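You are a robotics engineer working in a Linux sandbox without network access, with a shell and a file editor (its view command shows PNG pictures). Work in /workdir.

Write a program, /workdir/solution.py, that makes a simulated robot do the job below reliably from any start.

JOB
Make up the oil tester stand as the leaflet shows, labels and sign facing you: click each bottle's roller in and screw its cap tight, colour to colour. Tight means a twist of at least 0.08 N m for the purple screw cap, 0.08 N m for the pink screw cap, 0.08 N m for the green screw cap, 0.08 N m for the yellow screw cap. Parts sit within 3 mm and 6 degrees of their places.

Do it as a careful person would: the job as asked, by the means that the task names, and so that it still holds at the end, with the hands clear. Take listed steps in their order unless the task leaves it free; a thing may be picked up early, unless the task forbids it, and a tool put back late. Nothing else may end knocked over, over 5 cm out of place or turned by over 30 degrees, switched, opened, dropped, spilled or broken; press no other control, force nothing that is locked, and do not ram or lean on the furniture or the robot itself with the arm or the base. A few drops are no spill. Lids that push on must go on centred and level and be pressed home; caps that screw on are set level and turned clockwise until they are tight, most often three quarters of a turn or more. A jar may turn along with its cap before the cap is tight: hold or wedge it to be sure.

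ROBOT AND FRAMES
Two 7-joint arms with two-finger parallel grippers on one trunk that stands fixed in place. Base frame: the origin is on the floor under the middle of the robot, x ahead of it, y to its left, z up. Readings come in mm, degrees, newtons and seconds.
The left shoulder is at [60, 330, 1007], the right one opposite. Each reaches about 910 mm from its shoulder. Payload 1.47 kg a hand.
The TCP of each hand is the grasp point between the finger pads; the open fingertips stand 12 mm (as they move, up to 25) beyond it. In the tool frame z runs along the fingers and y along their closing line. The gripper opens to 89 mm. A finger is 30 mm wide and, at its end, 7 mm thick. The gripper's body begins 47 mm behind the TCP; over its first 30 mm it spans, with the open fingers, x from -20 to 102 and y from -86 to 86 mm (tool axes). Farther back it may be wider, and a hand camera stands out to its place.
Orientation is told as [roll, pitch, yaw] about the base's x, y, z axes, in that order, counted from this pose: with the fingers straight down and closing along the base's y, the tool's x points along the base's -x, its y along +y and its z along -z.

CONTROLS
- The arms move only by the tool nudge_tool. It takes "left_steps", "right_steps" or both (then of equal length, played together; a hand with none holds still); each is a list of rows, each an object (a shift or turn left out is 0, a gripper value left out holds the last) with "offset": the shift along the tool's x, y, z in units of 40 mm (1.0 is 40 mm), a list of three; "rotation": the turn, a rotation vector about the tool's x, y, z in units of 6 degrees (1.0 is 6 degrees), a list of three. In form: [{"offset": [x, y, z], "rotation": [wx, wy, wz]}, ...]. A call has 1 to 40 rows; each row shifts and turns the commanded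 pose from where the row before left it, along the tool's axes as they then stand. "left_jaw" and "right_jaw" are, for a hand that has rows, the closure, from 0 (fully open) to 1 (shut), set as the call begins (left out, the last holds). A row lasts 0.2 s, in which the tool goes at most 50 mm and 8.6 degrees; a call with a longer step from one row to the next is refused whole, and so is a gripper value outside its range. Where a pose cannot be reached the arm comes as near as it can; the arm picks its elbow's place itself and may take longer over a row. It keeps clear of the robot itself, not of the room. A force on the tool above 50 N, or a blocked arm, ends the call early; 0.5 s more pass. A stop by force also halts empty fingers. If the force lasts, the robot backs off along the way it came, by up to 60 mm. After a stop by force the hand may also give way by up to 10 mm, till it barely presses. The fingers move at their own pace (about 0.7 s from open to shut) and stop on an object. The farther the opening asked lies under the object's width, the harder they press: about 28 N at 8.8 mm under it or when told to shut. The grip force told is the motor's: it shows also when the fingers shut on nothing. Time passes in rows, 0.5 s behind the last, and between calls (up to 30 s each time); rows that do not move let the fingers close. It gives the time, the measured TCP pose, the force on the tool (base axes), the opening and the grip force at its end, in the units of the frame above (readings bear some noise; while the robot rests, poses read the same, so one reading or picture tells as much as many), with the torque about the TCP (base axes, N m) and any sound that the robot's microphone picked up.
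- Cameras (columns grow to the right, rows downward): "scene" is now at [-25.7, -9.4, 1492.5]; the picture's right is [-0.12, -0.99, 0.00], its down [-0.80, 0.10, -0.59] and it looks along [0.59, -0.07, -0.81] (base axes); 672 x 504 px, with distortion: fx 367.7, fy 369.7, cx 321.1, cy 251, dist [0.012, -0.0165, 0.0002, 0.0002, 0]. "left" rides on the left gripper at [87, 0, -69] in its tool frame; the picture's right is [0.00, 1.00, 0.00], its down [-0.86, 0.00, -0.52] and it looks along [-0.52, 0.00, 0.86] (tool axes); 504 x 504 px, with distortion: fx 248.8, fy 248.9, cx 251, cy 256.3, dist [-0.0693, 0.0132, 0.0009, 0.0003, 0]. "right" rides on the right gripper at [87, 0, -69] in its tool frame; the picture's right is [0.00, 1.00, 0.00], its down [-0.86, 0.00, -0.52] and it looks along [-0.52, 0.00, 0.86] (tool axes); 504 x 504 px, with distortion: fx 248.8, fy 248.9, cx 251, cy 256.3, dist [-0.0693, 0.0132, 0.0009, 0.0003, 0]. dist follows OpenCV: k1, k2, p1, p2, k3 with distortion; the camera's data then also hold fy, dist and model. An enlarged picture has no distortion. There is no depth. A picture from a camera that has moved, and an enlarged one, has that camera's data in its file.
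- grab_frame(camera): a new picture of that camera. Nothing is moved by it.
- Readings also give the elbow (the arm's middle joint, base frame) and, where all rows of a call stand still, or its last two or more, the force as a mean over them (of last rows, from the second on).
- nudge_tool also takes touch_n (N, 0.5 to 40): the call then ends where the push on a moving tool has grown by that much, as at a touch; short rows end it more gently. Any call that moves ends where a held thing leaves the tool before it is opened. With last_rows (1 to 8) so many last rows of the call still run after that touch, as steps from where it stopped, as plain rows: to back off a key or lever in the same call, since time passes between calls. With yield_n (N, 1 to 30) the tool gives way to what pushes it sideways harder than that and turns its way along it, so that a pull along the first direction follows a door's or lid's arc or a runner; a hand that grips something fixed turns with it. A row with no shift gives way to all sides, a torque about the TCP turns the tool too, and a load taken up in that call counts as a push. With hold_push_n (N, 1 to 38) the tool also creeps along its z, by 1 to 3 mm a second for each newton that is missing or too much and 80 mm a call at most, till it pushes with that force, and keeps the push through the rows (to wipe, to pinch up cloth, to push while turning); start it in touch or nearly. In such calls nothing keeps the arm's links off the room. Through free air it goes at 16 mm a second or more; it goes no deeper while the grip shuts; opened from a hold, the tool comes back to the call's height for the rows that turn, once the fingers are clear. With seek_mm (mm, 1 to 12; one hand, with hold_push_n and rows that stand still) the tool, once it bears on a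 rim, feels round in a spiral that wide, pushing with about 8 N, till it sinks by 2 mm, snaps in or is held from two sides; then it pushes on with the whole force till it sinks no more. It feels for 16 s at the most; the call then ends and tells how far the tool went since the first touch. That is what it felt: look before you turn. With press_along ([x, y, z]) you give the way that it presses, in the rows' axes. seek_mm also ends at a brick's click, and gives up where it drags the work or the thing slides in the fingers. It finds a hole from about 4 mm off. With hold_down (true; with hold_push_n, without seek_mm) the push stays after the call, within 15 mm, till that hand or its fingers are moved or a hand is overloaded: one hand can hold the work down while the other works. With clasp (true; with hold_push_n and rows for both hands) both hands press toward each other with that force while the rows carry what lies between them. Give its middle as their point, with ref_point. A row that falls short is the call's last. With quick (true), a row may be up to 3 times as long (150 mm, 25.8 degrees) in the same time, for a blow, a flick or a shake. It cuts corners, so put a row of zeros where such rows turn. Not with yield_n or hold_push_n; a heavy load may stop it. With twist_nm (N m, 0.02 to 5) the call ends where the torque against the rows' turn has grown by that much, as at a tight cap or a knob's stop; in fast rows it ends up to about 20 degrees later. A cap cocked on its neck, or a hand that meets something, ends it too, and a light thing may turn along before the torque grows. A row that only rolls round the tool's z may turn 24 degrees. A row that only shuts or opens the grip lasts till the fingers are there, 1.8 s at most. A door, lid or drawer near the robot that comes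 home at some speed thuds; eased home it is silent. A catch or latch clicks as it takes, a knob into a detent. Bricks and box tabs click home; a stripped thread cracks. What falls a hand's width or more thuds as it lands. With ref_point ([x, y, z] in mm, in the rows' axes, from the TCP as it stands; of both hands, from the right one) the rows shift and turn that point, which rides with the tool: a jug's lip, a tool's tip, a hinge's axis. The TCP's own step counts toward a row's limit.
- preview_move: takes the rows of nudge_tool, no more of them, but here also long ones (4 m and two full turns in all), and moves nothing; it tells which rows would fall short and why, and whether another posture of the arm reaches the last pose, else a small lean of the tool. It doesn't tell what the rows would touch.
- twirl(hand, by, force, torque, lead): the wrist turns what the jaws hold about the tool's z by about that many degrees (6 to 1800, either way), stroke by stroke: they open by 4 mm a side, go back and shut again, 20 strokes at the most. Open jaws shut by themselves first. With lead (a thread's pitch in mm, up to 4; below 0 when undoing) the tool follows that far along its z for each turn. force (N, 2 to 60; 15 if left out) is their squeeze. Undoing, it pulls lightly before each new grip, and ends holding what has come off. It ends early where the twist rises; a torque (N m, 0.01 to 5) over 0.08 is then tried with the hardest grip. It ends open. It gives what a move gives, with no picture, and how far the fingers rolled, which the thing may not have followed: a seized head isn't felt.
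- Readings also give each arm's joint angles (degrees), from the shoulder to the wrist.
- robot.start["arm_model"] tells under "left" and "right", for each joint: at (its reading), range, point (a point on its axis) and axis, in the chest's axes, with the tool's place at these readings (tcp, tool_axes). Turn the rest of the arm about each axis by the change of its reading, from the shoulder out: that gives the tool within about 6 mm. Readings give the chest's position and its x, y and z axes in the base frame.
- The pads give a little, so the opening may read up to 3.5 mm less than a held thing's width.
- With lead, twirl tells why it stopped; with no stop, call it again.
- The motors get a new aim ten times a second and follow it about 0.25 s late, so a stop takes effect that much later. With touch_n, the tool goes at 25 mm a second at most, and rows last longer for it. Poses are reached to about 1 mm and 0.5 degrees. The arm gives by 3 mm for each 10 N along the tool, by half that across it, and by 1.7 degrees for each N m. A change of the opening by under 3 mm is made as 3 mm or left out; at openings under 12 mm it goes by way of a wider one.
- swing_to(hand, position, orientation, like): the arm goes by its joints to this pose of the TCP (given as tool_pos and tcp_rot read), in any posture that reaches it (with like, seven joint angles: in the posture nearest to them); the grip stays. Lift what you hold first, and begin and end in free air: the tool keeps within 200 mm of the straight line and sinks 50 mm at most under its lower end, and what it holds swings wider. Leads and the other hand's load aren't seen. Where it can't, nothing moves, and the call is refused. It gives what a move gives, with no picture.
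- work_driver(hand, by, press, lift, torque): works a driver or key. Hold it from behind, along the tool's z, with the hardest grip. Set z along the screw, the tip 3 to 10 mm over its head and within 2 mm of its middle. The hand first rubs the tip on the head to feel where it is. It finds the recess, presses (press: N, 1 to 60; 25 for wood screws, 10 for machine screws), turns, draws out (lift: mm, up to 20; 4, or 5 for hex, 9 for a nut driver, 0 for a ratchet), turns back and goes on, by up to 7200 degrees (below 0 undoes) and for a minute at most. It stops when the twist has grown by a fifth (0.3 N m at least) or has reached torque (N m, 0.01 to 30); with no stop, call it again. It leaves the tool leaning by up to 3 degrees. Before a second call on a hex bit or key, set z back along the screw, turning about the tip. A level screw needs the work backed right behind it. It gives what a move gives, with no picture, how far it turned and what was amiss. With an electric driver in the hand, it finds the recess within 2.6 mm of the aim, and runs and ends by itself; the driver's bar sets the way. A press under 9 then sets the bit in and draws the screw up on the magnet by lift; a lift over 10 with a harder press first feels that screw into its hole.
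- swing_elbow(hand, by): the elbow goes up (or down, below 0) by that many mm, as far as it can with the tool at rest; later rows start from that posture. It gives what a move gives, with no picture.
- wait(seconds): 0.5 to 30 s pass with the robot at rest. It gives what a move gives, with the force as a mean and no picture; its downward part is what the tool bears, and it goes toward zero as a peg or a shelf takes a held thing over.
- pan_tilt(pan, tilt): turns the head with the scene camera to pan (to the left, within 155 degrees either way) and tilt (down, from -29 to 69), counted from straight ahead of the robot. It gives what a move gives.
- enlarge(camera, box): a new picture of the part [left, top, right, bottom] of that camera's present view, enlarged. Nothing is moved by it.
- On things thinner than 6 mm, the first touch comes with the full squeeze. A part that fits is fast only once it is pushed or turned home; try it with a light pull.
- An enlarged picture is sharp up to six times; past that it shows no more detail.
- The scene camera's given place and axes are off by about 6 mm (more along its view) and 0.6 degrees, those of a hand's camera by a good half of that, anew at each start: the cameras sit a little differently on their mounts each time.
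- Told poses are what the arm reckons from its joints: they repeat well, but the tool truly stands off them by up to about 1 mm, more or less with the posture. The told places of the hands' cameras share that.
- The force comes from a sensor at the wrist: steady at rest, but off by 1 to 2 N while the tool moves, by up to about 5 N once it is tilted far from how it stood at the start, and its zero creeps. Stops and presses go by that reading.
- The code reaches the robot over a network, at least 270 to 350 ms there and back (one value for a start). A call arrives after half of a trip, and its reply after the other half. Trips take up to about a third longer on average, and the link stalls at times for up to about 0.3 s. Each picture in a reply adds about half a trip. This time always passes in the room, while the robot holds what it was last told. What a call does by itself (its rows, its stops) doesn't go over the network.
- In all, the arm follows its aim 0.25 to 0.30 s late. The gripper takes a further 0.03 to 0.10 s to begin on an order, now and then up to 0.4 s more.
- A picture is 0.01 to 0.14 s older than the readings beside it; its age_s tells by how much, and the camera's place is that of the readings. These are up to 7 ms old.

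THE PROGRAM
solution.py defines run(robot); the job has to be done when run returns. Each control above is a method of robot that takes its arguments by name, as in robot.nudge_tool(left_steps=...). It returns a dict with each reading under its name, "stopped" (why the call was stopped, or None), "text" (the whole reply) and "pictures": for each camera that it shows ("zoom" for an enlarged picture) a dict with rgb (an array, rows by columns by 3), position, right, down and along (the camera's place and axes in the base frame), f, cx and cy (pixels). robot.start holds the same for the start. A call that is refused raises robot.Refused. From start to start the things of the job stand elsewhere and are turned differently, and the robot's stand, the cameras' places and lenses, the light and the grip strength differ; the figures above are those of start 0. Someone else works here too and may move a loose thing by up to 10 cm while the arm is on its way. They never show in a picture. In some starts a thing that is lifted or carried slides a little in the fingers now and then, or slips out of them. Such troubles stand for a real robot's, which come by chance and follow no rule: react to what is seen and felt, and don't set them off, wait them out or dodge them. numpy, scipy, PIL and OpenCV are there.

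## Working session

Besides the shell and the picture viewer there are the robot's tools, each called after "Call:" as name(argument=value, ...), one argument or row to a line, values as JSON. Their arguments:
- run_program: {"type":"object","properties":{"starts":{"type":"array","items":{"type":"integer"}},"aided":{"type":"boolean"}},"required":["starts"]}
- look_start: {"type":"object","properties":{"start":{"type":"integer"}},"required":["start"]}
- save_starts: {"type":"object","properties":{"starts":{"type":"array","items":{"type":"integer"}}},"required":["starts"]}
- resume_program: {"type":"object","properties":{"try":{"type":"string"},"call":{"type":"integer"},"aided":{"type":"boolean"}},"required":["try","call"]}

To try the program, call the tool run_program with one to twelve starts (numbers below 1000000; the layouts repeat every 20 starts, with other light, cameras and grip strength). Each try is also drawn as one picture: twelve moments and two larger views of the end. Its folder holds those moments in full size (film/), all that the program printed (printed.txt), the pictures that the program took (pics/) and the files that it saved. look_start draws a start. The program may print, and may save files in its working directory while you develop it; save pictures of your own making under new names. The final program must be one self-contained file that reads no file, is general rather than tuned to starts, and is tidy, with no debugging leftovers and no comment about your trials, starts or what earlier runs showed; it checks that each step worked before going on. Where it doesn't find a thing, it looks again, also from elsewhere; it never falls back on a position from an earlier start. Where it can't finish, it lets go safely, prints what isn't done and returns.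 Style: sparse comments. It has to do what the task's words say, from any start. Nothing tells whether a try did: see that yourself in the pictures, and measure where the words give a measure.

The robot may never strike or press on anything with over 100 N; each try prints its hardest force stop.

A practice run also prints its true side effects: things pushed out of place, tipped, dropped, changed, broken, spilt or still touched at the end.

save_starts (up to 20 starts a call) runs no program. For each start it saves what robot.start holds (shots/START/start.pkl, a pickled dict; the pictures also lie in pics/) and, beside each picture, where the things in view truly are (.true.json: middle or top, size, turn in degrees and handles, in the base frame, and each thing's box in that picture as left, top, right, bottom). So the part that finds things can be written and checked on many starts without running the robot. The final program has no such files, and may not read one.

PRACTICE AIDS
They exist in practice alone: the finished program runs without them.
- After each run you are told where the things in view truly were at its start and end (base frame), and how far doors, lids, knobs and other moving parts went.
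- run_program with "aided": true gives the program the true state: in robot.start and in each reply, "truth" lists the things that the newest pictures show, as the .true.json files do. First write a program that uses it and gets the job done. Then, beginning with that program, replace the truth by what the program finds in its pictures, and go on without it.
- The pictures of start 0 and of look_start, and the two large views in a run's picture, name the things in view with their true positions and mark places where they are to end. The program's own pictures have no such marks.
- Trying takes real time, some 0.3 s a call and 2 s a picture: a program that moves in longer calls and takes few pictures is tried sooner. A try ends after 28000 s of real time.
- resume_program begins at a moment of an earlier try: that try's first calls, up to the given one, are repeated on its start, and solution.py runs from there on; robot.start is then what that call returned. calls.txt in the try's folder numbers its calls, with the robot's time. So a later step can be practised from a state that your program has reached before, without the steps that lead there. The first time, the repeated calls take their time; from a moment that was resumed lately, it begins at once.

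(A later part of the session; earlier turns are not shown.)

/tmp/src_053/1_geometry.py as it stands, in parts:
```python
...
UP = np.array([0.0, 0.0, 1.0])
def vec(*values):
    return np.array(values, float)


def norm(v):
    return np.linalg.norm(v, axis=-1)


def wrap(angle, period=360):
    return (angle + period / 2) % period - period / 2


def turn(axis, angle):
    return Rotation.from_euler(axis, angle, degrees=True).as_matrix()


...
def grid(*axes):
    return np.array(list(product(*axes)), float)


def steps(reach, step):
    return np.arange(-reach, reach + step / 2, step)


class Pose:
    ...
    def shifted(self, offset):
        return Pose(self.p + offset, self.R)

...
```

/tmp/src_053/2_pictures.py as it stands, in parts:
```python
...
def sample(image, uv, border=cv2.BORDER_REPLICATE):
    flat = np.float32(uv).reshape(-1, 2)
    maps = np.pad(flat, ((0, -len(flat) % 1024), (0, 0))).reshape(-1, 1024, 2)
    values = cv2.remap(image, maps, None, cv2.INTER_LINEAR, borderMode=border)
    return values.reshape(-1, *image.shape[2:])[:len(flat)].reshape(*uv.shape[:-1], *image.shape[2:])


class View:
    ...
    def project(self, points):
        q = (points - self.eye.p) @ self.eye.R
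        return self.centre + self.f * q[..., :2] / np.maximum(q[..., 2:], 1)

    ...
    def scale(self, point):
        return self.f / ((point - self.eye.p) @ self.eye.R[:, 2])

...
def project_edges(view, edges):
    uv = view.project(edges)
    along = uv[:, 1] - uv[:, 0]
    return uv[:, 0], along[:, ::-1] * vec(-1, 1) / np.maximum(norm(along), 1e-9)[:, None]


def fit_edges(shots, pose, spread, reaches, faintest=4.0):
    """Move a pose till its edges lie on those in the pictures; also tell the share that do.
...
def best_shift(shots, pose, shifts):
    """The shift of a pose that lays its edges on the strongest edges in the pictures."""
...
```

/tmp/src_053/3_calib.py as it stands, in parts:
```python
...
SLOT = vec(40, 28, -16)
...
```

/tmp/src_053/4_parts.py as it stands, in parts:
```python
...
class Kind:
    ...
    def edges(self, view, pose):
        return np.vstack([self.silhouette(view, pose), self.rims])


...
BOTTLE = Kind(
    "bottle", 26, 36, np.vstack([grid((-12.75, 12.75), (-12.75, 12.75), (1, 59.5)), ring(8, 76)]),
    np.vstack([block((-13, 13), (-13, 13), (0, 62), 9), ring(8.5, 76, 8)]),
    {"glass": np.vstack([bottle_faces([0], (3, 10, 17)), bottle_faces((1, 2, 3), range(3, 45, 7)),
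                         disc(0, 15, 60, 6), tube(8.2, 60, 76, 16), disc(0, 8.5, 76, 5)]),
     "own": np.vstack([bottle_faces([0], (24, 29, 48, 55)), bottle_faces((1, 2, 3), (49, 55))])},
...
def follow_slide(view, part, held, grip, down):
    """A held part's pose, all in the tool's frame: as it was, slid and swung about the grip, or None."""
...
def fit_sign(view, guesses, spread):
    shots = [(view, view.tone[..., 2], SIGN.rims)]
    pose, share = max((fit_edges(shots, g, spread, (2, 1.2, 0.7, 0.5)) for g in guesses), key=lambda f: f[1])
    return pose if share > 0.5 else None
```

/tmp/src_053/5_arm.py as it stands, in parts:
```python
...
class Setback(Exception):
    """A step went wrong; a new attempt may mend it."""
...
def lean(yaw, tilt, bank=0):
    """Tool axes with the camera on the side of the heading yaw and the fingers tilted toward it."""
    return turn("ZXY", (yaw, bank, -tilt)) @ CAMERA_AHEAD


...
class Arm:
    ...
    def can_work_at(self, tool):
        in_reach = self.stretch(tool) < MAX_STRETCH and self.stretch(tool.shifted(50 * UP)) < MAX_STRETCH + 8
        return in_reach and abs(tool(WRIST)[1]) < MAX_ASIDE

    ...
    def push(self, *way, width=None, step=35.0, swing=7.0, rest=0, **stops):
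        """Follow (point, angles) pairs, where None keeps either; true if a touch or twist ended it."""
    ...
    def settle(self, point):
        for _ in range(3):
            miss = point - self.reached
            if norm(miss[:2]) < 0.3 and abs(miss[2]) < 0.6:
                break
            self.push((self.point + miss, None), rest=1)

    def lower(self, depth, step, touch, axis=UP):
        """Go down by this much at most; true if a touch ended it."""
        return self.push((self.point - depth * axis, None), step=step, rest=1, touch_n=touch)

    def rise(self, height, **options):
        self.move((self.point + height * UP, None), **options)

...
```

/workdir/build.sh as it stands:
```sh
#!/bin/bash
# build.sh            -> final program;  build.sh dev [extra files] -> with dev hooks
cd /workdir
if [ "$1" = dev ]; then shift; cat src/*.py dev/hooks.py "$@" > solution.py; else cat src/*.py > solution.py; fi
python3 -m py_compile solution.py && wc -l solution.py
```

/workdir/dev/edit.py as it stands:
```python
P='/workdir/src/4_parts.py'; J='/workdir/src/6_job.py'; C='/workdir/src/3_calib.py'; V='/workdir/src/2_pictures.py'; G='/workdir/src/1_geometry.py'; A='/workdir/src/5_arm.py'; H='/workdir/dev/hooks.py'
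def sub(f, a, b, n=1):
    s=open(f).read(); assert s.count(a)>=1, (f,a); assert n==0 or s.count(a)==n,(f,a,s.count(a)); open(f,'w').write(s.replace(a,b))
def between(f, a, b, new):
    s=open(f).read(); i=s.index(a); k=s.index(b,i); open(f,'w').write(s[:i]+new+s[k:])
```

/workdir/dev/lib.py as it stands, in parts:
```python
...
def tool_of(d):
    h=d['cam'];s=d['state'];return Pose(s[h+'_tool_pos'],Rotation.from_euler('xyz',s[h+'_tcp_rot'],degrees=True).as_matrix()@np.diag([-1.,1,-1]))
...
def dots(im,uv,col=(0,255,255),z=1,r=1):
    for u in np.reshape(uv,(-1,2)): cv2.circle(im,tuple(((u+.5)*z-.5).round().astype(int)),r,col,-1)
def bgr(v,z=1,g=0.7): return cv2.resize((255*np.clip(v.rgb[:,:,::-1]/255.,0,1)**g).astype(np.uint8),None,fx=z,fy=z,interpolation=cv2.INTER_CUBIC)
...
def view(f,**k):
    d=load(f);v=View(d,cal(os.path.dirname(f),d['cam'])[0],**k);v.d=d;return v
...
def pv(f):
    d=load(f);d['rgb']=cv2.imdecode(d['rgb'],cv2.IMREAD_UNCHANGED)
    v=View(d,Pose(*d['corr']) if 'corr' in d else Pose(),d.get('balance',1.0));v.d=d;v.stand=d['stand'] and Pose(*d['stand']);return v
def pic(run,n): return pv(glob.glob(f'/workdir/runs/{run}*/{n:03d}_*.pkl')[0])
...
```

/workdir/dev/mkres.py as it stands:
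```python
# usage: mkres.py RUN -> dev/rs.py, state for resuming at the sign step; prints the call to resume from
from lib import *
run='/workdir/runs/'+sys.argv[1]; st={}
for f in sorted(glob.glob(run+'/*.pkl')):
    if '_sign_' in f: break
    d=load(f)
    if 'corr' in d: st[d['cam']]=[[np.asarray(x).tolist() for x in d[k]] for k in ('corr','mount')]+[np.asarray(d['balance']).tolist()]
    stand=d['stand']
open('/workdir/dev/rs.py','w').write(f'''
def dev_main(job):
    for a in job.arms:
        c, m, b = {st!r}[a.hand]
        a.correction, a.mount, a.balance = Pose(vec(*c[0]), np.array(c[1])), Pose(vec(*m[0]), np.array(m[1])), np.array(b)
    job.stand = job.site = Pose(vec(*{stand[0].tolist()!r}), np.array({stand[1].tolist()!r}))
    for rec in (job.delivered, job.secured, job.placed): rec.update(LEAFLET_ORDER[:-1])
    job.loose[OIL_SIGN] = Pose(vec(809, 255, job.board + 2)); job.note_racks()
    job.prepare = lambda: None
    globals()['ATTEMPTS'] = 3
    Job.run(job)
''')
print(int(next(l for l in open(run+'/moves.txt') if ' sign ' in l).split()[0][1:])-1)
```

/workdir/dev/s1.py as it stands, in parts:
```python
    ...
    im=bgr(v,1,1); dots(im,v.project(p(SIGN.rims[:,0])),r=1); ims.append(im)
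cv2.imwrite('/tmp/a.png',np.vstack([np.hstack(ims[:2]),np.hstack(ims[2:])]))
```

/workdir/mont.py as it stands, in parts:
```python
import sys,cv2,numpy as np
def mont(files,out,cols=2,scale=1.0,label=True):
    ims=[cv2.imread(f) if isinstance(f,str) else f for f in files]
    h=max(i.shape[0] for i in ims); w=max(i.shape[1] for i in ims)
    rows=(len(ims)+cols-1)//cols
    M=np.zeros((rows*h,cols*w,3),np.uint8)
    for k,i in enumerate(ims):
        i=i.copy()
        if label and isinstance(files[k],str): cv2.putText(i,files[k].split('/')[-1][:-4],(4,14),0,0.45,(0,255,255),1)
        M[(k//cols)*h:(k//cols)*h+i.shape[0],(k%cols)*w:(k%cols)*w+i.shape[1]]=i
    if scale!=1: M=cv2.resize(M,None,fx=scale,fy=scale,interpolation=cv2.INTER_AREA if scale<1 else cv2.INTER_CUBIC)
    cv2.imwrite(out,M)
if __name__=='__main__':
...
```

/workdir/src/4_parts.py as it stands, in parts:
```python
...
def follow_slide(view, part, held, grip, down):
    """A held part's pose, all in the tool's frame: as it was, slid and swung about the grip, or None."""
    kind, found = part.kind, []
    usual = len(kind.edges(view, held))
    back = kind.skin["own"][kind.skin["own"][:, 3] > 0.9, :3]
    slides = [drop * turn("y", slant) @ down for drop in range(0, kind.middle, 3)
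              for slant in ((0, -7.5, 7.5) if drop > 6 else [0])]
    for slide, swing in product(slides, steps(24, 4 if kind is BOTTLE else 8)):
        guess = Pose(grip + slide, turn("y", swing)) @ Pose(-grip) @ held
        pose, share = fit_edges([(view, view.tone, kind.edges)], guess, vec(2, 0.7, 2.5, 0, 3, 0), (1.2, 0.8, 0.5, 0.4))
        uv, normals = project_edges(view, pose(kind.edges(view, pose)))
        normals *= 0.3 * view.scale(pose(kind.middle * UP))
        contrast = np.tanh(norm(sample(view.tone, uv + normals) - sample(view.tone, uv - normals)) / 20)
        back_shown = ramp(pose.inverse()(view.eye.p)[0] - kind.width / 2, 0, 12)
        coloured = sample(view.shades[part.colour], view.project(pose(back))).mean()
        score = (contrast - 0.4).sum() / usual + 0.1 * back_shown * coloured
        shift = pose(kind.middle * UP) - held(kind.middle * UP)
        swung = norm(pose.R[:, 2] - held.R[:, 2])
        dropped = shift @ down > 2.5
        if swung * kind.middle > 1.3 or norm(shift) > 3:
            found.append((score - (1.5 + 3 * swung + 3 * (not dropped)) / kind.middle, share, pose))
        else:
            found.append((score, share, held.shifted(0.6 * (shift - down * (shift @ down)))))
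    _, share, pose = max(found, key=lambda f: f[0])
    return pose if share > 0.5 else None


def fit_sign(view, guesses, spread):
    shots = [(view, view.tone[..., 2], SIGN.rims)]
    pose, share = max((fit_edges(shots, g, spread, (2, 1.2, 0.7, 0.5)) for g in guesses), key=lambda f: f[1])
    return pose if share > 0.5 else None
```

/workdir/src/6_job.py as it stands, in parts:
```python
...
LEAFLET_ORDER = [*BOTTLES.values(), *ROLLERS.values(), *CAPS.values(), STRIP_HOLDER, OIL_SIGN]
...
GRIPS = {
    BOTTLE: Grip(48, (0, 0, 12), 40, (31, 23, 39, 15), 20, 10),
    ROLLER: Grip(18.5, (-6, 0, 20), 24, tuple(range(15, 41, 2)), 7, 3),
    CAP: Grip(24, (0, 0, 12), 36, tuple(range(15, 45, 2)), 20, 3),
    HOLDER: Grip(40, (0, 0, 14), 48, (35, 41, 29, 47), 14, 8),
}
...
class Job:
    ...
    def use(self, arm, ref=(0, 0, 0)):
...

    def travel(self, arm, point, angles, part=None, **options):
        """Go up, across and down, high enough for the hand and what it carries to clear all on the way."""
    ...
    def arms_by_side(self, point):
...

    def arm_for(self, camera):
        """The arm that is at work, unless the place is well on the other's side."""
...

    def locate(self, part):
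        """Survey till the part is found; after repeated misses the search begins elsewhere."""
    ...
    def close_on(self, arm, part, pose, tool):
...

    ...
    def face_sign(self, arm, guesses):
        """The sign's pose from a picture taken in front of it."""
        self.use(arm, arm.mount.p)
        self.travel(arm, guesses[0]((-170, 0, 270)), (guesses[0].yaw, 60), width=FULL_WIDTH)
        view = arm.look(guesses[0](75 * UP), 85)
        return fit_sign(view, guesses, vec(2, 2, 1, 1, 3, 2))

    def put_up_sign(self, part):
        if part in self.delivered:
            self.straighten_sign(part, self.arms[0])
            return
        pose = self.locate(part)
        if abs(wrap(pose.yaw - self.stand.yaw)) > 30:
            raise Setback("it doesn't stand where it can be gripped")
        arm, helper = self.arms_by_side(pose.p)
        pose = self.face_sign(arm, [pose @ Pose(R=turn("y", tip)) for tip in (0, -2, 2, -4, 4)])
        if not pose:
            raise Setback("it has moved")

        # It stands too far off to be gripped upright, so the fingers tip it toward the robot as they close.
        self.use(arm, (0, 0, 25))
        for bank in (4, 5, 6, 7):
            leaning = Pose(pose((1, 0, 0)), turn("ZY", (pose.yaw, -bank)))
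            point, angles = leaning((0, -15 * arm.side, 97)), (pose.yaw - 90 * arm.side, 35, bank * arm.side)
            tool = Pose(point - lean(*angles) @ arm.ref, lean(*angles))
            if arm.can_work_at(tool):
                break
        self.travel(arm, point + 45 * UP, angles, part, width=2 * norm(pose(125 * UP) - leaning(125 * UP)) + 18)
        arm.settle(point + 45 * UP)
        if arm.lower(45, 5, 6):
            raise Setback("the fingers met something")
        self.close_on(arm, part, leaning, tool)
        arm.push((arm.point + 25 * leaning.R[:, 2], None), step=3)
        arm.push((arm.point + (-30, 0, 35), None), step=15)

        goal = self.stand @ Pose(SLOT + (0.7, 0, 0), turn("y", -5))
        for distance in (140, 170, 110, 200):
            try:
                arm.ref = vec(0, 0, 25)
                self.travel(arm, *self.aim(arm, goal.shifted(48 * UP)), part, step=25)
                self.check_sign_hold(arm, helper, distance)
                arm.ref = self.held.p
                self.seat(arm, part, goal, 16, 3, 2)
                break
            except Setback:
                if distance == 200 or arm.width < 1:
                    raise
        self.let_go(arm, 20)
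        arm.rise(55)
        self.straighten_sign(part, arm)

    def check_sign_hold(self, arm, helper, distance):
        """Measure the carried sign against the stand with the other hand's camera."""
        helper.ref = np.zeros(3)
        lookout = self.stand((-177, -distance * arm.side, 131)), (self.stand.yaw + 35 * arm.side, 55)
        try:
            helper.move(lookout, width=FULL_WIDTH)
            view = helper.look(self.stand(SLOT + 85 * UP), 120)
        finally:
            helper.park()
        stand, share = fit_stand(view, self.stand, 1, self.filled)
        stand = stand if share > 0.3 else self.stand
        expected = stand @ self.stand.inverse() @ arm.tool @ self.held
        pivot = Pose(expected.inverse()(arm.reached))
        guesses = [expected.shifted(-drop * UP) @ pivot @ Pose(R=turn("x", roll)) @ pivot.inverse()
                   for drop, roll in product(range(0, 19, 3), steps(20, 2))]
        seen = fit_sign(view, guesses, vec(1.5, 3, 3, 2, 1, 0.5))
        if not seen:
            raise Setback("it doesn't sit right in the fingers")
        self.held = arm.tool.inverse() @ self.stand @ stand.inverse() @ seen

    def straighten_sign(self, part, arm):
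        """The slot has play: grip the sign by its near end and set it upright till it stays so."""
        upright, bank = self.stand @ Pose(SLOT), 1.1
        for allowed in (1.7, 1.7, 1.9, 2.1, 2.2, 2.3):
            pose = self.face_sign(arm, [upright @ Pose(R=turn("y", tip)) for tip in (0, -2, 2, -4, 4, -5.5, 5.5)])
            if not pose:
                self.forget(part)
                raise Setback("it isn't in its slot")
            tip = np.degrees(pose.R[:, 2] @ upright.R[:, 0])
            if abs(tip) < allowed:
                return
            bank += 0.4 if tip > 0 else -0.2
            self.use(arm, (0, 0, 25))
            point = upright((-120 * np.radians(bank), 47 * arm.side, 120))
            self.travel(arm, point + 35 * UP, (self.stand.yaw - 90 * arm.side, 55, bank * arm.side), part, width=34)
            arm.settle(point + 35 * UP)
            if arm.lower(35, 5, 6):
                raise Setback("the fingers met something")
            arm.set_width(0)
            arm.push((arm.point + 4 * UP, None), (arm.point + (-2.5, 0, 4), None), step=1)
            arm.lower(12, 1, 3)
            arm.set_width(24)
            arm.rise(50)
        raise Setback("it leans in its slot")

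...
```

```bash
cd /workdir/dev; cat y6.py; echo ------; cat y7.py | head -40; echo -----; cat y8.py | head -40
```

```text
from lib import *
import re
from multiprocessing import Pool
PARTS={str(p).replace(' ','-'):p for p in LEAFLET_ORDER}
def one(a):
    f,n,old=a
    g=glob.glob(os.path.dirname(f)+'/%03d_*_check_hold.pkl'%n)
    if not g: return
    v=pv(g[0]); part=PARTS[os.path.basename(g[0]).split('_')[1]]; v.eye=Pose(*v.d['mount'])@Pose(*v.d['corr']); h=Pose(*v.d['held'])
    s=follow_slide(v,part,h,vec(*GRIPS[part.kind].ref),-UP@tool_of(v.d).R)
    if (s is None)!=(old is None) or (s and norm(s.p-old)>1): return g[0],old,s and s.p,h.p
A=[];K=0
for f in sorted(glob.glob('/workdir/runs/04[4-9]*/log.txt')+glob.glob('/workdir/runs/05*/log.txt')+glob.glob('/workdir/runs/03[48]*/log.txt')):
    for l in open(f):
        if 'follow_slide' in l:
            m=re.findall(r'P\[([^\]]*)\] yaw',l)
            old=np.array(m[0].split(),float) if len(m)==2 else None
            K+=1
            if old is not None and norm(old-np.array(m[1].split(),float))<3 and ('/03' in f or K%6): continue
            A.append((f,int(l.split()[2][1:]),old))
print(len(A))
for a in A:
    r=one(a)
    if r: print(*r,flush=True)
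print('done')
------
from y5 import *
for run,n,part in (('050_start97',45,BOTTLES['yellow']),('044_start73',45,BOTTLES['yellow']),('049_start96',21,BOTTLES['purple']),('047_start86',61,BOTTLES['green']),('038_start56',19,BOTTLES['purple']),('034_start33',19,BOTTLES['purple'])):
    v=pic(run,n); v.eye=Pose(*v.d['mount'])@Pose(*v.d['corr']); h=Pose(*v.d['held'])
    F=cands(v,part,h,vec(*GRIPS[part.kind].ref),-UP@tool_of(v.d).R)
    back = part.kind.skin["own"][part.kind.skin["own"][:, 3] > 0.9, :3]
    G=sorted([(f[0]+0.1*sample(v.shades[part.colour],v.project(f[-1](back))).mean(),f) for f in F],key=lambda g:-g[0]); seen=set()
    for s,f in G:
        k=round(f[2]/2)
        if k not in seen and len(seen)<5: seen.add(k); print('%.3f'%s,np.array(f[:6]),f[-1].p,'face',f[-1].inverse()(v.eye.p)[0]-13)
    print()
-----
from lib import *
class A0: shoulder=vec(60,330,1007)
S=lambda t:Arm.stretch(A0,t)
def tool(foot,lean_,y,h,tilt,bank,up=0):
    p=Pose(foot,turn('y',-lean_))((0,y,h))+up*UP; R=lean(-90,tilt,bank); return Pose(p-R@vec(0,0,25),R)
for tilt in (25,35,45):
  for y in (-35,-20,-10,0):
    print('tilt',tilt,'y',y,'pick',[ (b,round(S(tool(vec(809,255,752),4.5,y,97,tilt,b))),round(S(tool(vec(809,255,752),4.5,y,97,tilt,b,45)))) for b in (5,7,9,11)],
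     'place',round(S(tool(vec(777,38,763),5,y,97,tilt,5))),round(S(tool(vec(777,38,763),5,y,97,tilt,5,48))))
```

```bash
cd /workdir/dev; python - <<'E'
from edit import *
sub(P, '''    slides = [drop * turn("y", slant) @ down for drop in range(0, kind.middle, 3)
              for slant in ((0, -7.5, 7.5) if drop > 6 else [0])]
''', '''    slides = [drop * turn("y", slant) @ down for drop in range(0, kind.middle, 3)
              for slant in ((0, -7.5, 7.5) if drop > 6 else [0])]
    slides += [1.5 * turn("y", side) @ down for side in (-90, 90)]
''')
sub(P, '''    pose, share = max((fit_edges(shots, g, spread, (2, 1.2, 0.7, 0.5)) for g in guesses), key=lambda f: f[1])
    return pose if share > 0.5 else None''','''    guesses = [best_shift(shots, guess, grid(steps(reach, 0.5), steps(reach, 0.5), [0])) for guess in guesses]
    pose, share = max((fit_edges(shots, g, spread, (2, 1.2, 0.7, 0.5)) for g in guesses), key=lambda f: f[1])
    return pose if share > 0.5 else None''')
sub(P,'def fit_sign(view, guesses, spread):','def fit_sign(view, guesses, reach, spread):')
sub(J,'fit_sign(view, guesses, vec(2, 2, 1, 1, 3, 2))','fit_sign(view, guesses, 6, vec(2, 2, 1, 1, 3, 2))')
sub(J,'fit_sign(view, guesses, vec(1.5, 3, 3, 2, 1, 0.5))','fit_sign(view, guesses, 0, vec(1.5, 3, 3, 2, 1, 0.5))')
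E
sed -n '/^def steps/,/^$/p;/^def grid/,/^$/p' ../src/1_geometry.py; nproc
cat > s5.py <<'E'
from lib import *
import re
from multiprocessing import Pool
PARTS={str(p).replace(' ','-'):p for p in LEAFLET_ORDER}
def one(a):
    f,n,old=a
    g=glob.glob(os.path.dirname(f)+'/%03d_*_check_hold.pkl'%n)
    if not g: return
    v=pv(g[0]); part=PARTS[os.path.basename(g[0]).split('_')[1]]; v.eye=Pose(*v.d['mount'])@Pose(*v.d['corr']); h=Pose(*v.d['held'])
    s=follow_slide(v,part,h,vec(*GRIPS[part.kind].ref),-UP@tool_of(v.d).R)
    if (s is None)!=(old is None) or (s and norm(s.p-old)>0.5): return g[0][14:],old,s and s.p,h.p
A=[];K=0
for f in sorted(glob.glob('/workdir/runs/05[1-6]*/log.txt')):
    for l in open(f):
        if 'follow_slide' in l:
            m=re.findall(r'P\[([^\]]*)\] yaw',l)
            old=np.array(m[0].split(),float) if len(m)==2 else None
            A.append((f,int(l.split()[2][1:]),old))
print(len(A),flush=True)
with Pool(4) as p:
    for r in p.imap(one,A):
        if r: print(*r,flush=True)
print('done')
E
OMP_NUM_THREADS=1 timeout 560 python s5.py
```

```text
def grid(*axes):
    return np.array(list(product(*axes)), float)

def steps(reach, step):
    return np.arange(-reach, reach + step / 2, step)

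2
623
051_start100/055_purple-roller_check_hold.pkl [-10.5   0.1  38. ] [-11.4   -0.05  37.71] [-10.79  -0.    37.87]
051_start100/106_holder_check_hold.pkl [-37.2   0.   45.1] [-29.38   0.05  52.63] [-22.94  -0.    46.77]
051_start102/029_purple-bottle_check_hold.pkl [-26.2   0.1  55.8] [-24.64   0.05  53.19] [-24.72   0.05  53.14]
051_start102/077_green-roller_check_hold.pkl [-10.   -0.   38.1] [-10.9   -0.01  37.84] [-10.79  -0.    37.87]
051_start103/098_yellow-cap_check_hold.pkl None [-6.24  0.01 35.17] [-6.21  0.   35.18]
051_start104/051_yellow-bottle_check_hold.pkl [-25.2   0.   52.9] [-25.62  -0.    52.61] [-25.13   0.01  52.9 ]
051_start110/055_purple-roller_check_hold.pkl [-11.4  -0.2  37.7] [-10.44   0.02  37.97] [-10.79  -0.    37.87]
053_start113/057_pink-roller_check_hold.pkl [-10.8   0.   37.9] [-11.61  -0.06  37.63] [-11.41  -0.    37.69]
053_start118/076_purple-cap_check_hold.pkl [-11.4  -0.   31.1] [-14.2    0.01  31.36] [-13.77   0.    31.66]
053_start97/073_yellow-roller_check_hold.pkl [-14.5  -0.1  40.4] [-11.6    0.17  37.65] [-10.79  -0.    37.87]
053_start97/109_holder_check_hold.pkl [-23.    0.   46.7] [-23.64   0.03  46.28] [-22.94   0.    46.77]
056_start120/063_green-roller_check_hold.pkl [-10.9  -0.   37.8] [-11.44   0.01  37.7 ] [-10.79  -0.    37.87]
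056_start121/058_pink-roller_check_hold.pkl [-12.2  -0.1  37.5] [-11.4   -0.06  37.69] [-11.41  -0.    37.69]
056_start121/097_yellow-cap_check_hold.pkl [-5.4  0.  31.3] [-6.91  0.02 34.99] [-6.21 -0.   35.18]
056_start122/076_purple-cap_check_hold.pkl [-11.2   0.   30.4] [-14.2    0.02  31.36] [-13.77  -0.    31.66]
056_start124/058_pink-roller_check_hold.pkl [-12.3  -0.1  37.4] [-11.22   0.07  37.75] [-11.41  -0.    37.69]
056_start126/103_holder_check_hold.pkl [-22.8  -0.   46.9] [-23.43  -0.    46.43] [-22.94   0.    46.77]
056_start127/058_pink-roller_check_hold.pkl [-12.5  -0.1  37.4] [-11.71  -0.01  37.6 ] [-11.41  -0.    37.69]
056_start131/020_purple-bottle_check_hold.pkl [-23.8  -0.   53.7] [-25.55  -0.04  52.65] [-24.72  -0.    53.14]
done
```

```bash
cd /workdir/dev; cat > s3.py <<'E'
from lib import *
PARTS={str(p).replace(' ','-'):p for p in LEAFLET_ORDER}
ims=[]
for run,n,nm in (('056_start121',58,'pink-roller'),('056_start124',58,'pink-roller'),('056_start122',76,'purple-cap'),('056_start131',20,'purple-bottle')):
    v=pic(run,n); d=v.d; part=PARTS[nm]
    held=Pose(*d['held']); mount=Pose(*d['mount']); v.eye=mount@Pose(*d['corr'])
    tool=tool_of(d)
    seen=follow_slide(v,part,held,vec(*GRIPS[part.kind].ref),-UP@tool.R)
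    a=bgr(v,1,.8); b=a.copy(); c=a.copy()
    dots(b,v.project(held(part.kind.edges(v,held)[:,0]))); dots(c,v.project(seen(part.kind.edges(v,seen)[:,0])))
    ims.append(np.vstack([b[40:440,100:404],c[40:440,100:404]]))
cv2.imwrite('/tmp/a.png',np.hstack(ims))
E
python s3.py; for s in 121 124 127; do sed -n '/== pink roller/,/== green roller/p' ../runs/056_start$s/log.txt | grep -v survey| cut -c1-150 | sed -n 5,9p; done
```

```text
  follow_slide c224 p58 P[-12.2  -0.1  37.5] yaw-0.0 axis[ 16.8   0.  -54.8] exp P[-11.4  -0.   37.7] yaw-0.0 axis[ 16.8   0.  -54.8]
  sight_place c225 p59 [719.9  68.  826.3] 
   c230 t448 r [720.1, 67.8, 866.8] [0.0, 17.4, -148.8] F [0.2, 0.3, 0.9] w 14.8 stopped in row 13 (right hand): the force on the tool changed by as m
  seat c230 p59 None rest [-0.2 -0.4 -0.1]
   c231 t452 r [719.9, 67.8, 865.0] [0.0, 17.8, -148.8] F [0.4, 0.2, 1.0] w 14.8 stopped in row 16 (right hand): the force on the tool changed by as m
  follow_slide c226 p58 P[-12.3  -0.1  37.4] yaw-0.0 axis[ 16.8   0.  -54.8] exp P[-11.4  -0.   37.7] yaw-0.0 axis[ 16.8   0.  -54.8]
  sight_place c227 p59 [718.5  65.5 824.6] 
   c232 t465 r [719.2, 66.0, 865.4] [0.2, 17.2, -149.0] F [0.0, 0.1, 0.8] w 14.8 stopped in row 10 (right hand): the force on the tool changed by as m
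  seat c232 p59 None rest [0.1 0.1 0.2]
   c233 t469 r [719.6, 66.1, 864.2] [0.1, 17.5, -149.0] F [-0.1, 0.6, 1.4] w 14.8 stopped in row 16 (right hand): the force on the tool changed by as 
  follow_slide c224 p58 P[-12.5  -0.1  37.4] yaw-0.0 axis[ 16.8   0.  -54.8] exp P[-11.4  -0.   37.7] yaw-0.0 axis[ 16.8   0.  -54.8]
  sight_place c225 p59 [720.6  65.8 826.8] 
   c227 t454 r [721.5, 67.0, 867.6] [0.1, 17.0, -149.0] F [0.3, -0.3, 0.7] w 14.8 stopped in row 12 (right hand): the force on the tool changed by as 
  seat c227 p59 None rest [-0.   0.7  0.2]
   c228 t458 r [721.5, 67.3, 866.5] [0.2, 17.5, -149.0] F [0.6, 0.0, 1.1] w 14.8 stopped in row 16 (right hand): the force on the tool changed by as m
```

View /tmp/a.png

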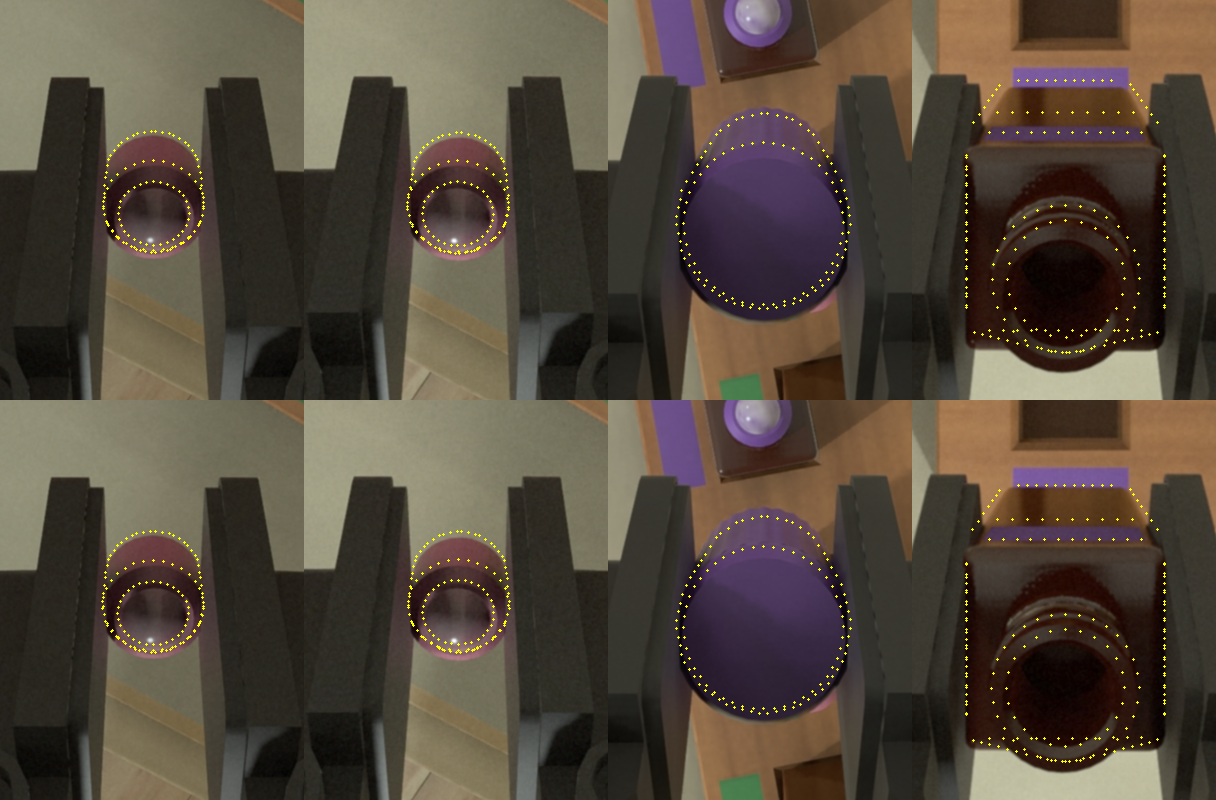

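```bash
cd /workdir/dev; python - <<'E'
from edit import *
sub(P, '''    slides += [1.5 * turn("y", side) @ down for side in (-90, 90)]
''', '')
sub(P, '''        dropped = shift @ down > 2.5
        if swung * kind.middle > 1.3 or norm(shift) > 3:
            found.append((score - (1.5 + 3 * swung + 3 * (not dropped)) / kind.middle, share, pose))
        else:
            found.append((score, share, held.shifted(0.6 * (shift - down * (shift @ down)))))
''','''        sunk = shift @ down
        if swung * kind.middle > 1.3 or norm(shift) > 3:
            oddity = 1.5 + 3 * swung + 3 * (sunk < 2.5) + 3 * (sunk < -2.5)
            found.append((score - oddity / kind.middle, share, pose))
        else:
            found.append((score, share, held.shifted(0.6 * (shift - sunk * down))))
''')
E
sed -i "s/05\[1-6\]/05[3-6]/; s/Pool(4)/Pool(2)/" s5.py; OMP_NUM_THREADS=1 timeout 560 python s5.py
```

```text
410
056_start121/097_yellow-cap_check_hold.pkl [-5.4  0.  31.3] None [-6.21 -0.   35.18]
done
```

```bash
cd /workdir/dev; cat > s6.py <<'E'
from lib import *
PARTS={str(p).replace(' ','-'):p for p in LEAFLET_ORDER}
def cands(view, part, held, grip, down):
    kind, found = part.kind, []
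    usual = len(kind.edges(view, held))
    back = kind.skin["own"][kind.skin["own"][:, 3] > 0.9, :3]
    slides = [drop * turn("y", slant) @ down for drop in range(0, kind.middle, 3) for slant in ((0, -7.5, 7.5) if drop > 6 else [0])]
    slides += [1.5 * turn("y", side) @ down for side in (-90, 90)]
    for (i,slide), swing in product(enumerate(slides), steps(24, 4 if kind is BOTTLE else 8)):
        guess = Pose(grip + slide, turn("y", swing)) @ Pose(-grip) @ held
        pose, share = fit_edges([(view, view.tone, kind.edges)], guess, vec(2, 0.7, 2.5, 0, 3, 0), (1.2, 0.8, 0.5, 0.4))
        uv, normals = project_edges(view, pose(kind.edges(view, pose)))
        normals *= 0.3 * view.scale(pose(kind.middle * UP))
        contrast = np.tanh(norm(sample(view.tone, uv + normals) - sample(view.tone, uv - normals)) / 20)
        score = (contrast - 0.4).sum() / usual
        shift = pose(kind.middle * UP) - held(kind.middle * UP); swung = norm(pose.R[:, 2] - held.R[:, 2]); sunk=shift@down
        pen=(1.5 + 3 * swung + 3 * (sunk < 2.5) + 3 * (sunk < -2.5))/kind.middle if swung * kind.middle > 1.3 or norm(shift) > 3 else 0
        found.append((score-pen,score,share,sunk,shift@turn('y',90)@down,swung*57.3,i>=len(slides)-2))
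    return sorted(found,reverse=True)
for run,n,nm in (('056_start121',97,'yellow-cap'),('056_start122',76,'purple-cap'),('053_start118',76,'purple-cap'),('051_start103',98,'yellow-cap')):
    v=pic(run,n); d=v.d; part=PARTS[nm]
    held=Pose(*d['held']); v.eye=Pose(*d['mount'])@Pose(*d['corr'])
    print(run); print(np.array(cands(v,part,held,vec(*GRIPS[part.kind].ref),-UP@tool_of(d).R)[:7]))
E
python s6.py
```

```text
056_start121
[[ 0.57  0.57  0.96 -1.01 -1.21  0.06  1.  ]
 [ 0.38  0.38  0.62 -2.63  0.63  2.3   1.  ]
 [ 0.1   0.1   0.38 -1.32  1.43  1.85  1.  ]
 [ 0.04  0.13  0.42  3.39 -0.91  0.47  0.  ]
 [ 0.03  0.15  0.41  5.33 -1.6   9.25  0.  ]
 [ 0.03  0.14  0.49  8.23 -2.78  9.82  0.  ]
 [ 0.01  0.14  0.45  3.68  0.43 13.98  0.  ]]
056_start122
[[ 0.36  0.36  0.67 -1.89 -0.88  2.59  1.  ]
 [ 0.22  0.5   0.83 -2.4  -0.08  5.    0.  ]
 [ 0.22  0.5   0.83 -2.48 -0.06  4.98  1.  ]
 [ 0.22  0.5   0.82 -2.5  -0.06  4.99  0.  ]
 [ 0.19  0.32  0.6   7.93 -2.41 11.77  0.  ]
 [ 0.19  0.47  0.65 -0.99 -0.27  5.13  0.  ]
 [ 0.16  0.29  0.56  9.35 -2.75 12.74  0.  ]]
053_start118
[[ 0.4   0.4   0.68 -1.17 -0.87  2.42  1.  ]
 [ 0.22  0.5   0.83 -1.73  0.06  5.23  0.  ]
 [ 0.22  0.5   0.83 -2.12  0.12  5.19  0.  ]
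 [ 0.21  0.49  0.8  -2.26  0.14  5.15  1.  ]
 [ 0.21  0.49  0.81 -2.29  0.15  5.15  0.  ]
 [ 0.18  0.18  0.45  1.58  0.1   4.35  0.  ]
 [ 0.17  0.17  0.44  2.23  0.58  2.11  0.  ]]
051_start103
[[ 0.53  0.53  0.82 -1.92 -0.05  2.04  1.  ]
 [ 0.53  0.53  0.81 -1.99  0.01  2.13  1.  ]
 [ 0.19  0.19  0.46  1.57 -0.56  1.6   0.  ]
 [ 0.17  0.17  0.42  2.03 -0.59  2.69  0.  ]
 [ 0.17  0.17  0.46 -0.3   0.29  2.26  1.  ]
 [ 0.01  0.12  0.36  8.19 -2.13  6.58  0.  ]
 [ 0.01  0.12  0.33  3.73 -0.28  6.8   0.  ]]
```

```bash
cd /workdir/dev; python - <<'E'
from edit import *
sub(P, '''    slides = [drop * turn("y", slant) @ down for drop in range(0, kind.middle, 3)
              for slant in ((0, -7.5, 7.5) if drop > 6 else [0])]
    for slide, swing in product(slides, steps(24, 4 if kind is BOTTLE else 8)):
        guess = Pose(grip + slide, turn("y", swing)) @ Pose(-grip) @ held
''', '''    slides = [(drop, slant) for drop in range(0, kind.middle, 3) for slant in ((0, -7.5, 7.5) if drop > 6 else [0])]
    for (drop, slant), swing in product(slides + [(1.5, -90), (1.5, 90)], steps(24, 4 if kind is BOTTLE else 8)):
        guess = Pose(grip + drop * turn("y", slant) @ down, turn("y", swing)) @ Pose(-grip) @ held
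''')
sub(P, '''score = (contrast - 0.4).sum() / usual + 0.1 * back_shown * coloured
''','''score = (contrast - 0.4).sum() / usual + 0.1 * back_shown * coloured - 0.2 * (abs(slant) > 45)
''')
sub(J, 'leaning = Pose(pose((1, 0, 0)), turn("ZY", (pose.yaw, -bank)))', 'leaning = Pose(pose((2.7, 0, 0)), turn("ZY", (pose.yaw, -bank)))')
between(J, '    def put_up_sign(self, part):', '        goal = self.stand @ Pose(SLOT + (0.7', '''    def put_up_sign(self, part):
        if part not in self.delivered:
            pose = self.locate(part)
            if norm((pose.p - self.stand(SLOT))[:2]) > 20:
                arm, helper = self.arms_by_side(pose.p)
                self.take_sign(arm, part, pose)
                self.slot_sign(arm, helper, part)
        self.straighten_sign(part)

    def take_sign(self, arm, part, pose):
        if abs(wrap(pose.yaw - self.stand.yaw)) > 30:
            raise Setback("it doesn't stand where it can be gripped")
        pose = self.face_sign(arm, [pose @ Pose(R=turn("y", tip)) for tip in (0, -2, 2, -4, 4)])
        if not pose:
            raise Setback("it has moved")
        # It stands too far off to be gripped upright, so the fingers tip it toward the robot as they close.
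        self.use(arm, (0, 0, 25))
        for bank in (4, 5, 6, 7):
            leaning = Pose(pose((0.4 * bank, 0, 0)), turn("ZY", (pose.yaw, -bank)))
            point, angles = leaning((0, -15 * arm.side, 97)), (pose.yaw - 90 * arm.side, 35, bank * arm.side)
            tool = Pose(point - lean(*angles) @ arm.ref, lean(*angles))
            if arm.can_work_at(tool):
                break
        axis = leaning.R[:, 2]
        self.travel(arm, point + 45 * axis, angles, part, width=2 * norm(pose(125 * UP) - leaning(125 * UP)) + 20)
        arm.settle(point + 45 * axis)
        if arm.lower(45, 5, 6, axis):
            raise Setback("the fingers met something")
        self.close_on(arm, part, leaning, tool)
        arm.push((arm.point + 25 * axis, None), step=3)
        arm.push((arm.point + (-30, 0, 35), None), step=15)

    def slot_sign(self, arm, helper, part):
''')
sub(J, '''        arm.rise(55)
        self.straighten_sign(part, arm)
''', '''        arm.rise(55)
''')
sub(J, '''    def straighten_sign(self, part, arm):''', '''    def straighten_sign(self, part):''')
sub(J, '''        upright, bank = self.stand @ Pose(SLOT), 1.1
''', '''        upright, bank = self.stand @ Pose(SLOT), 1.1
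        arm = self.arm_for(upright.p)
''')
E
sed -n '/def face_sign/,/the whole/p' ../src/6_job.py; cat edit.py; OMP_NUM_THREADS=1 timeout 500 python s5.py
```

```text
    def face_sign(self, arm, guesses):
        """The sign's pose from a picture taken in front of it."""
        self.use(arm, arm.mount.p)
        self.travel(arm, guesses[0]((-170, 0, 270)), (guesses[0].yaw, 60), width=FULL_WIDTH)
        view = arm.look(guesses[0](75 * UP), 85)
        return fit_sign(view, guesses, 6, vec(2, 2, 1, 1, 3, 2))

    def put_up_sign(self, part):
        if part not in self.delivered:
            pose = self.locate(part)
            if norm((pose.p - self.stand(SLOT))[:2]) > 20:
                arm, helper = self.arms_by_side(pose.p)
                self.take_sign(arm, part, pose)
                self.slot_sign(arm, helper, part)
        self.straighten_sign(part)

    def take_sign(self, arm, part, pose):
        if abs(wrap(pose.yaw - self.stand.yaw)) > 30:
            raise Setback("it doesn't stand where it can be gripped")
        pose = self.face_sign(arm, [pose @ Pose(R=turn("y", tip)) for tip in (0, -2, 2, -4, 4)])
        if not pose:
            raise Setback("it has moved")
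        # It stands too far off to be gripped upright, so the fingers tip it toward the robot as they close.
        self.use(arm, (0, 0, 25))
        for bank in (4, 5, 6, 7):
            leaning = Pose(pose((0.4 * bank, 0, 0)), turn("ZY", (pose.yaw, -bank)))
            point, angles = leaning((0, -15 * arm.side, 97)), (pose.yaw - 90 * arm.side, 35, bank * arm.side)
            tool = Pose(point - lean(*angles) @ arm.ref, lean(*angles))
            if arm.can_work_at(tool):
                break
        axis = leaning.R[:, 2]
        self.travel(arm, point + 45 * axis, angles, part, width=2 * norm(pose(125 * UP) - leaning(125 * UP)) + 20)
        arm.settle(point + 45 * axis)
        if arm.lower(45, 5, 6, axis):
            raise Setback("the fingers met something")
        self.close_on(arm, part, leaning, tool)
        arm.push((arm.point + 25 * axis, None), step=3)
        arm.push((arm.point + (-30, 0, 35), None), step=15)

    def slot_sign(self, arm, helper, part):
        goal = self.stand @ Pose(SLOT + (0.7, 0, 0), turn("y", -5))
        for distance in (140, 170, 110, 200):
            try:
                arm.ref = vec(0, 0, 25)
                self.travel(arm, *self.aim(arm, goal.shifted(48 * UP)), part, step=25)
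                self.check_sign_hold(arm, helper, distance)
                arm.ref = self.held.p
                self.seat(arm, part, goal, 16, 3, 2)
                break
            except Setback:
                if distance == 200 or arm.width < 1:
                    raise
        self.let_go(arm, 20)
        arm.rise(55)

    def check_sign_hold(self, arm, helper, distance):
        """Measure the carried sign against the stand with the other hand's camera."""
        helper.ref = np.zeros(3)
        lookout = self.stand((-177, -distance * arm.side, 131)), (self.stand.yaw + 35 * arm.side, 55)
        try:
            helper.move(lookout, width=FULL_WIDTH)
            view = helper.look(self.stand(SLOT + 85 * UP), 120)
        finally:
            helper.park()
        stand, share = fit_stand(view, self.stand, 1, self.filled)
        stand = stand if share > 0.3 else self.stand
        expected = stand @ self.stand.inverse() @ arm.tool @ self.held
        pivot = Pose(expected.inverse()(arm.reached))
        guesses = [expected.shifted(-drop * UP) @ pivot @ Pose(R=turn("x", roll)) @ pivot.inverse()
                   for drop, roll in product(range(0, 19, 3), steps(20, 2))]
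        seen = fit_sign(view, guesses, 0, vec(1.5, 3, 3, 2, 1, 0.5))
        if not seen:
            raise Setback("it doesn't sit right in the fingers")
        self.held = arm.tool.inverse() @ self.stand @ stand.inverse() @ seen

    def straighten_sign(self, part):
        """The slot has play: grip the sign by its near end and set it upright till it stays so."""
        upright, bank = self.stand @ Pose(SLOT), 1.1
        arm = self.arm_for(upright.p)
        for allowed in (1.7, 1.7, 1.9, 2.1, 2.2, 2.3):
            pose = self.face_sign(arm, [upright @ Pose(R=turn("y", tip)) for tip in (0, -2, 2, -4, 4, -5.5, 5.5)])
            if not pose:
                self.forget(part)
                raise Setback("it isn't in its slot")
            tip = np.degrees(pose.R[:, 2] @ upright.R[:, 0])
            if abs(tip) < allowed:
                return
            bank += 0.4 if tip > 0 else -0.2
            self.use(arm, (0, 0, 25))
            point = upright((-120 * np.radians(bank), 47 * arm.side, 120))
            self.travel(arm, point + 35 * UP, (self.stand.yaw - 90 * arm.side, 55, bank * arm.side), part, width=34)
            arm.settle(point + 35 * UP)
            if arm.lower(35, 5, 6):
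                raise Setback("the fingers met something")
            arm.set_width(0)
            arm.push((arm.point + 4 * UP, None), (arm.point + (-2.5, 0, 4), None), step=1)
            arm.lower(12, 1, 3)
            arm.set_width(24)
            arm.rise(50)
        raise Setback("it leans in its slot")

    # ------------------------------------------------------------ the whole
P='/workdir/src/4_parts.py'; J='/workdir/src/6_job.py'; C='/workdir/src/3_calib.py'; V='/workdir/src/2_pictures.py'; G='/workdir/src/1_geometry.py'; A='/workdir/src/5_arm.py'; H='/workdir/dev/hooks.py'
def sub(f, a, b, n=1):
    s=open(f).read(); assert s.count(a)>=1, (f,a); assert n==0 or s.count(a)==n,(f,a,s.count(a)); open(f,'w').write(s.replace(a,b))
def between(f, a, b, new):
    s=open(f).read(); i=s.index(a); k=s.index(b,i); open(f,'w').write(s[:i]+new+s[k:])
410
056_start121/097_yellow-cap_check_hold.pkl [-5.4  0.  31.3] [-6.91  0.02 34.99] [-6.21 -0.   35.18]
056_start131/020_purple-bottle_check_hold.pkl [-23.8  -0.   53.7] [-25.55  -0.04  52.65] [-24.72  -0.    53.14]
done
```

```bash
cd /workdir/dev; python - <<'E'
from edit import *
sub(J, '''        arm = self.arm_for(upright.p)
''', '''        arm = self.arms_by_side(upright.p)[0]
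''')
E
python mkres.py 056_start124; cd ..; awk 'length>120' src/*.py; ./build.sh dev dev/rs.py; grep -n "yellow-bottle" runs/056_start127/moves.txt | sed -n 18,26p | cut -c1-220
```

```text
634
1696 solution.py
115:c162 l yellow-bottle move<seat<fit [726.3 -49.4 859.2] [ 0 13  0] S649 J [ 34  72 -11  25   4  72  31] E [ 310  174 1048] w 25.9 cmd [725.4, -49.04, 857.17] F [-0.2, -0.3, -0.4]
116:c163 l yellow-bottle settle<seat<fit [724.7 -48.7 856.8] [ 0 13  0] S647 J [34 69 -8 31  0 69 32] E [ 307  174 1063] w 25.9 cmd [724.53, -48.54, 855.12] F [-0.5, -0.1, -0.4]
117:c164 l yellow-bottle settle<seat<fit [725.9 -48.6 857.3] [ 0 13  0] S648 J [33 70 -8 28  0 71 31] E [ 309  174 1056] w 25.9 cmd [725.29, -48.84, 855.4] F [-0.1, -0.2, -0.3]
118:c165 l yellow-bottle settle<seat<fit [724.8 -49.5 857.1] [ 0 13  0] S648 J [34 70 -8 28  0 71 32] E [ 308  174 1057] w 25.9 cmd [724.8, -49.24, 855.29] F [-0.3, -0.1, -0.4]
119:c166 l yellow-bottle lower<seat<fit [725.6 -49.3 831.8] [ 0 13  0] S646 J [34 70 -8 34  0 66 32] E [ 307  173 1060] w 25.9 cmd [724.8, -49.2, 805.26] F [0.0, 0.2, 0.6]
120:c167 l yellow-bottle set_width<let_go<secure<fit [725.6 -49.3 831.8] [ 0 13  0] S646 J [34 70 -8 34  0 66 32] E [ 307  173 1060] w 37.9 cmd [724.76, -49.25, 831.8] F [-0.1, 0.0, 0.5]
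121:c168 l yellow-bottle move<rise<inspect<fit [724.5 -47.9 877.6] [ 0 13  0] S649 J [33 72 -7 21  0 75 31] E [ 311  175 1046] w 37.9 cmd [724.76, -49.25, 916.59] F [-0.6, -0.4, -0.1]
122:c169 l yellow-bottle move<rise<inspect<fit [722.7 -47.5 888. ] [ 0 13  0] S649 J [33 70 -7 25  0 75 31] E [ 309  175 1061] w 37.9 cmd [724.74, -49.21, 916.56] F [-0.2, 0.0, 0.6]
123:c170 l yellow-bottle set_width<let_go<back_out<<module> [722.4 -47.7 888. ] [ 0 13  0] S649 J [33 70 -7 25  0 75 31] E [ 308  175 1061] w 49.9 cmd [722.7, -47.5, 888.0] F [-0.3, -0.1, 0.2]
```

Call:
resume_program(
  try="056_start124",
  call=634,
)

```text
start 124: the program ran to its end; ended at 1479 s after 39 calls; force stops 0; side effects: none; picture: runs/057_start124/film.png
truly, at the start (base frame, mm): calm blend bottle middle [732.0, -200.0, 787.0], turned -76.0 degrees; love blend bottle middle [735.0, -275.0, 787.0], turned -112.0 degrees; luck blend bottle middle [732.0, 220.0, 787.0], turned -99.0 degrees; joy blend bottle middle [735.0, 295.0, 787.0], turned -63.0 degrees; oil sign middle [809.0, 255.0, 813.0], turned -90.0 degrees; scent strip holder middle [802.0, -235.0, 788.0], turned 0.0 degrees; purple roller middle [602.0, 225.0, 764.0], turned 0.0 degrees; purple screw cap middle [665.0, -270.0, 766.0], turned 0.0 degrees; pink roller middle [602.0, -260.0, 764.0], turned 0.0 degrees; pink screw cap middle [665.0, 220.0, 766.0], turned 0.0 degrees; green roller middle [602.0, -205.0, 764.0], turned 0.0 degrees; green screw cap middle [665.0, 290.0, 766.0], turned 0.0 degrees; yellow roller middle [602.0, 280.0, 764.0], turned 0.0 degrees; yellow screw cap middle [665.0, -200.0, 766.0], turned 0.0 degrees
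truly, at the end (base frame, mm): calm blend bottle middle [718.0, 124.0, 797.0], turned -92.0 degrees; love blend bottle middle [718.0, 66.0, 797.0], turned -92.0 degrees; luck blend bottle middle [718.0, 8.0, 797.0], turned -92.0 degrees; joy blend bottle middle [719.0, -50.0, 797.0], turned -92.0 degrees; oil sign middle [775.0, 37.0, 825.0], turned -90.0 degrees; scent strip holder middle [732.0, -110.0, 804.0], turned 75.0 degrees; purple screw cap middle [718.0, 124.0, 839.0], turned 78.0 degrees; pink screw cap middle [718.0, 66.0, 839.0], turned 36.0 degrees; green screw cap middle [718.0, 8.0, 839.0], turned 31.0 degrees; yellow screw cap middle [719.0, -50.0, 839.0], turned 81.0 degrees; moon t-shirt middle [785.0, 531.0, 775.0], its own corners (two of the hem, then the upper outer ends) [[810.0, 471.0, 741.0], [763.0, 522.0, 741.0], [797.0, 635.0, 742.0], [825.0, 555.0, 741.0]], the middle of its top edge [806.0, 547.0, 817.0], 17% lying open; oil work board middle [701.0, 10.0, 753.0], turned -90.0 degrees; tester stand middle [737.0, 9.0, 764.0], turned -90.0 degrees
 end t1479 calls 37 pics 6 real 31
```

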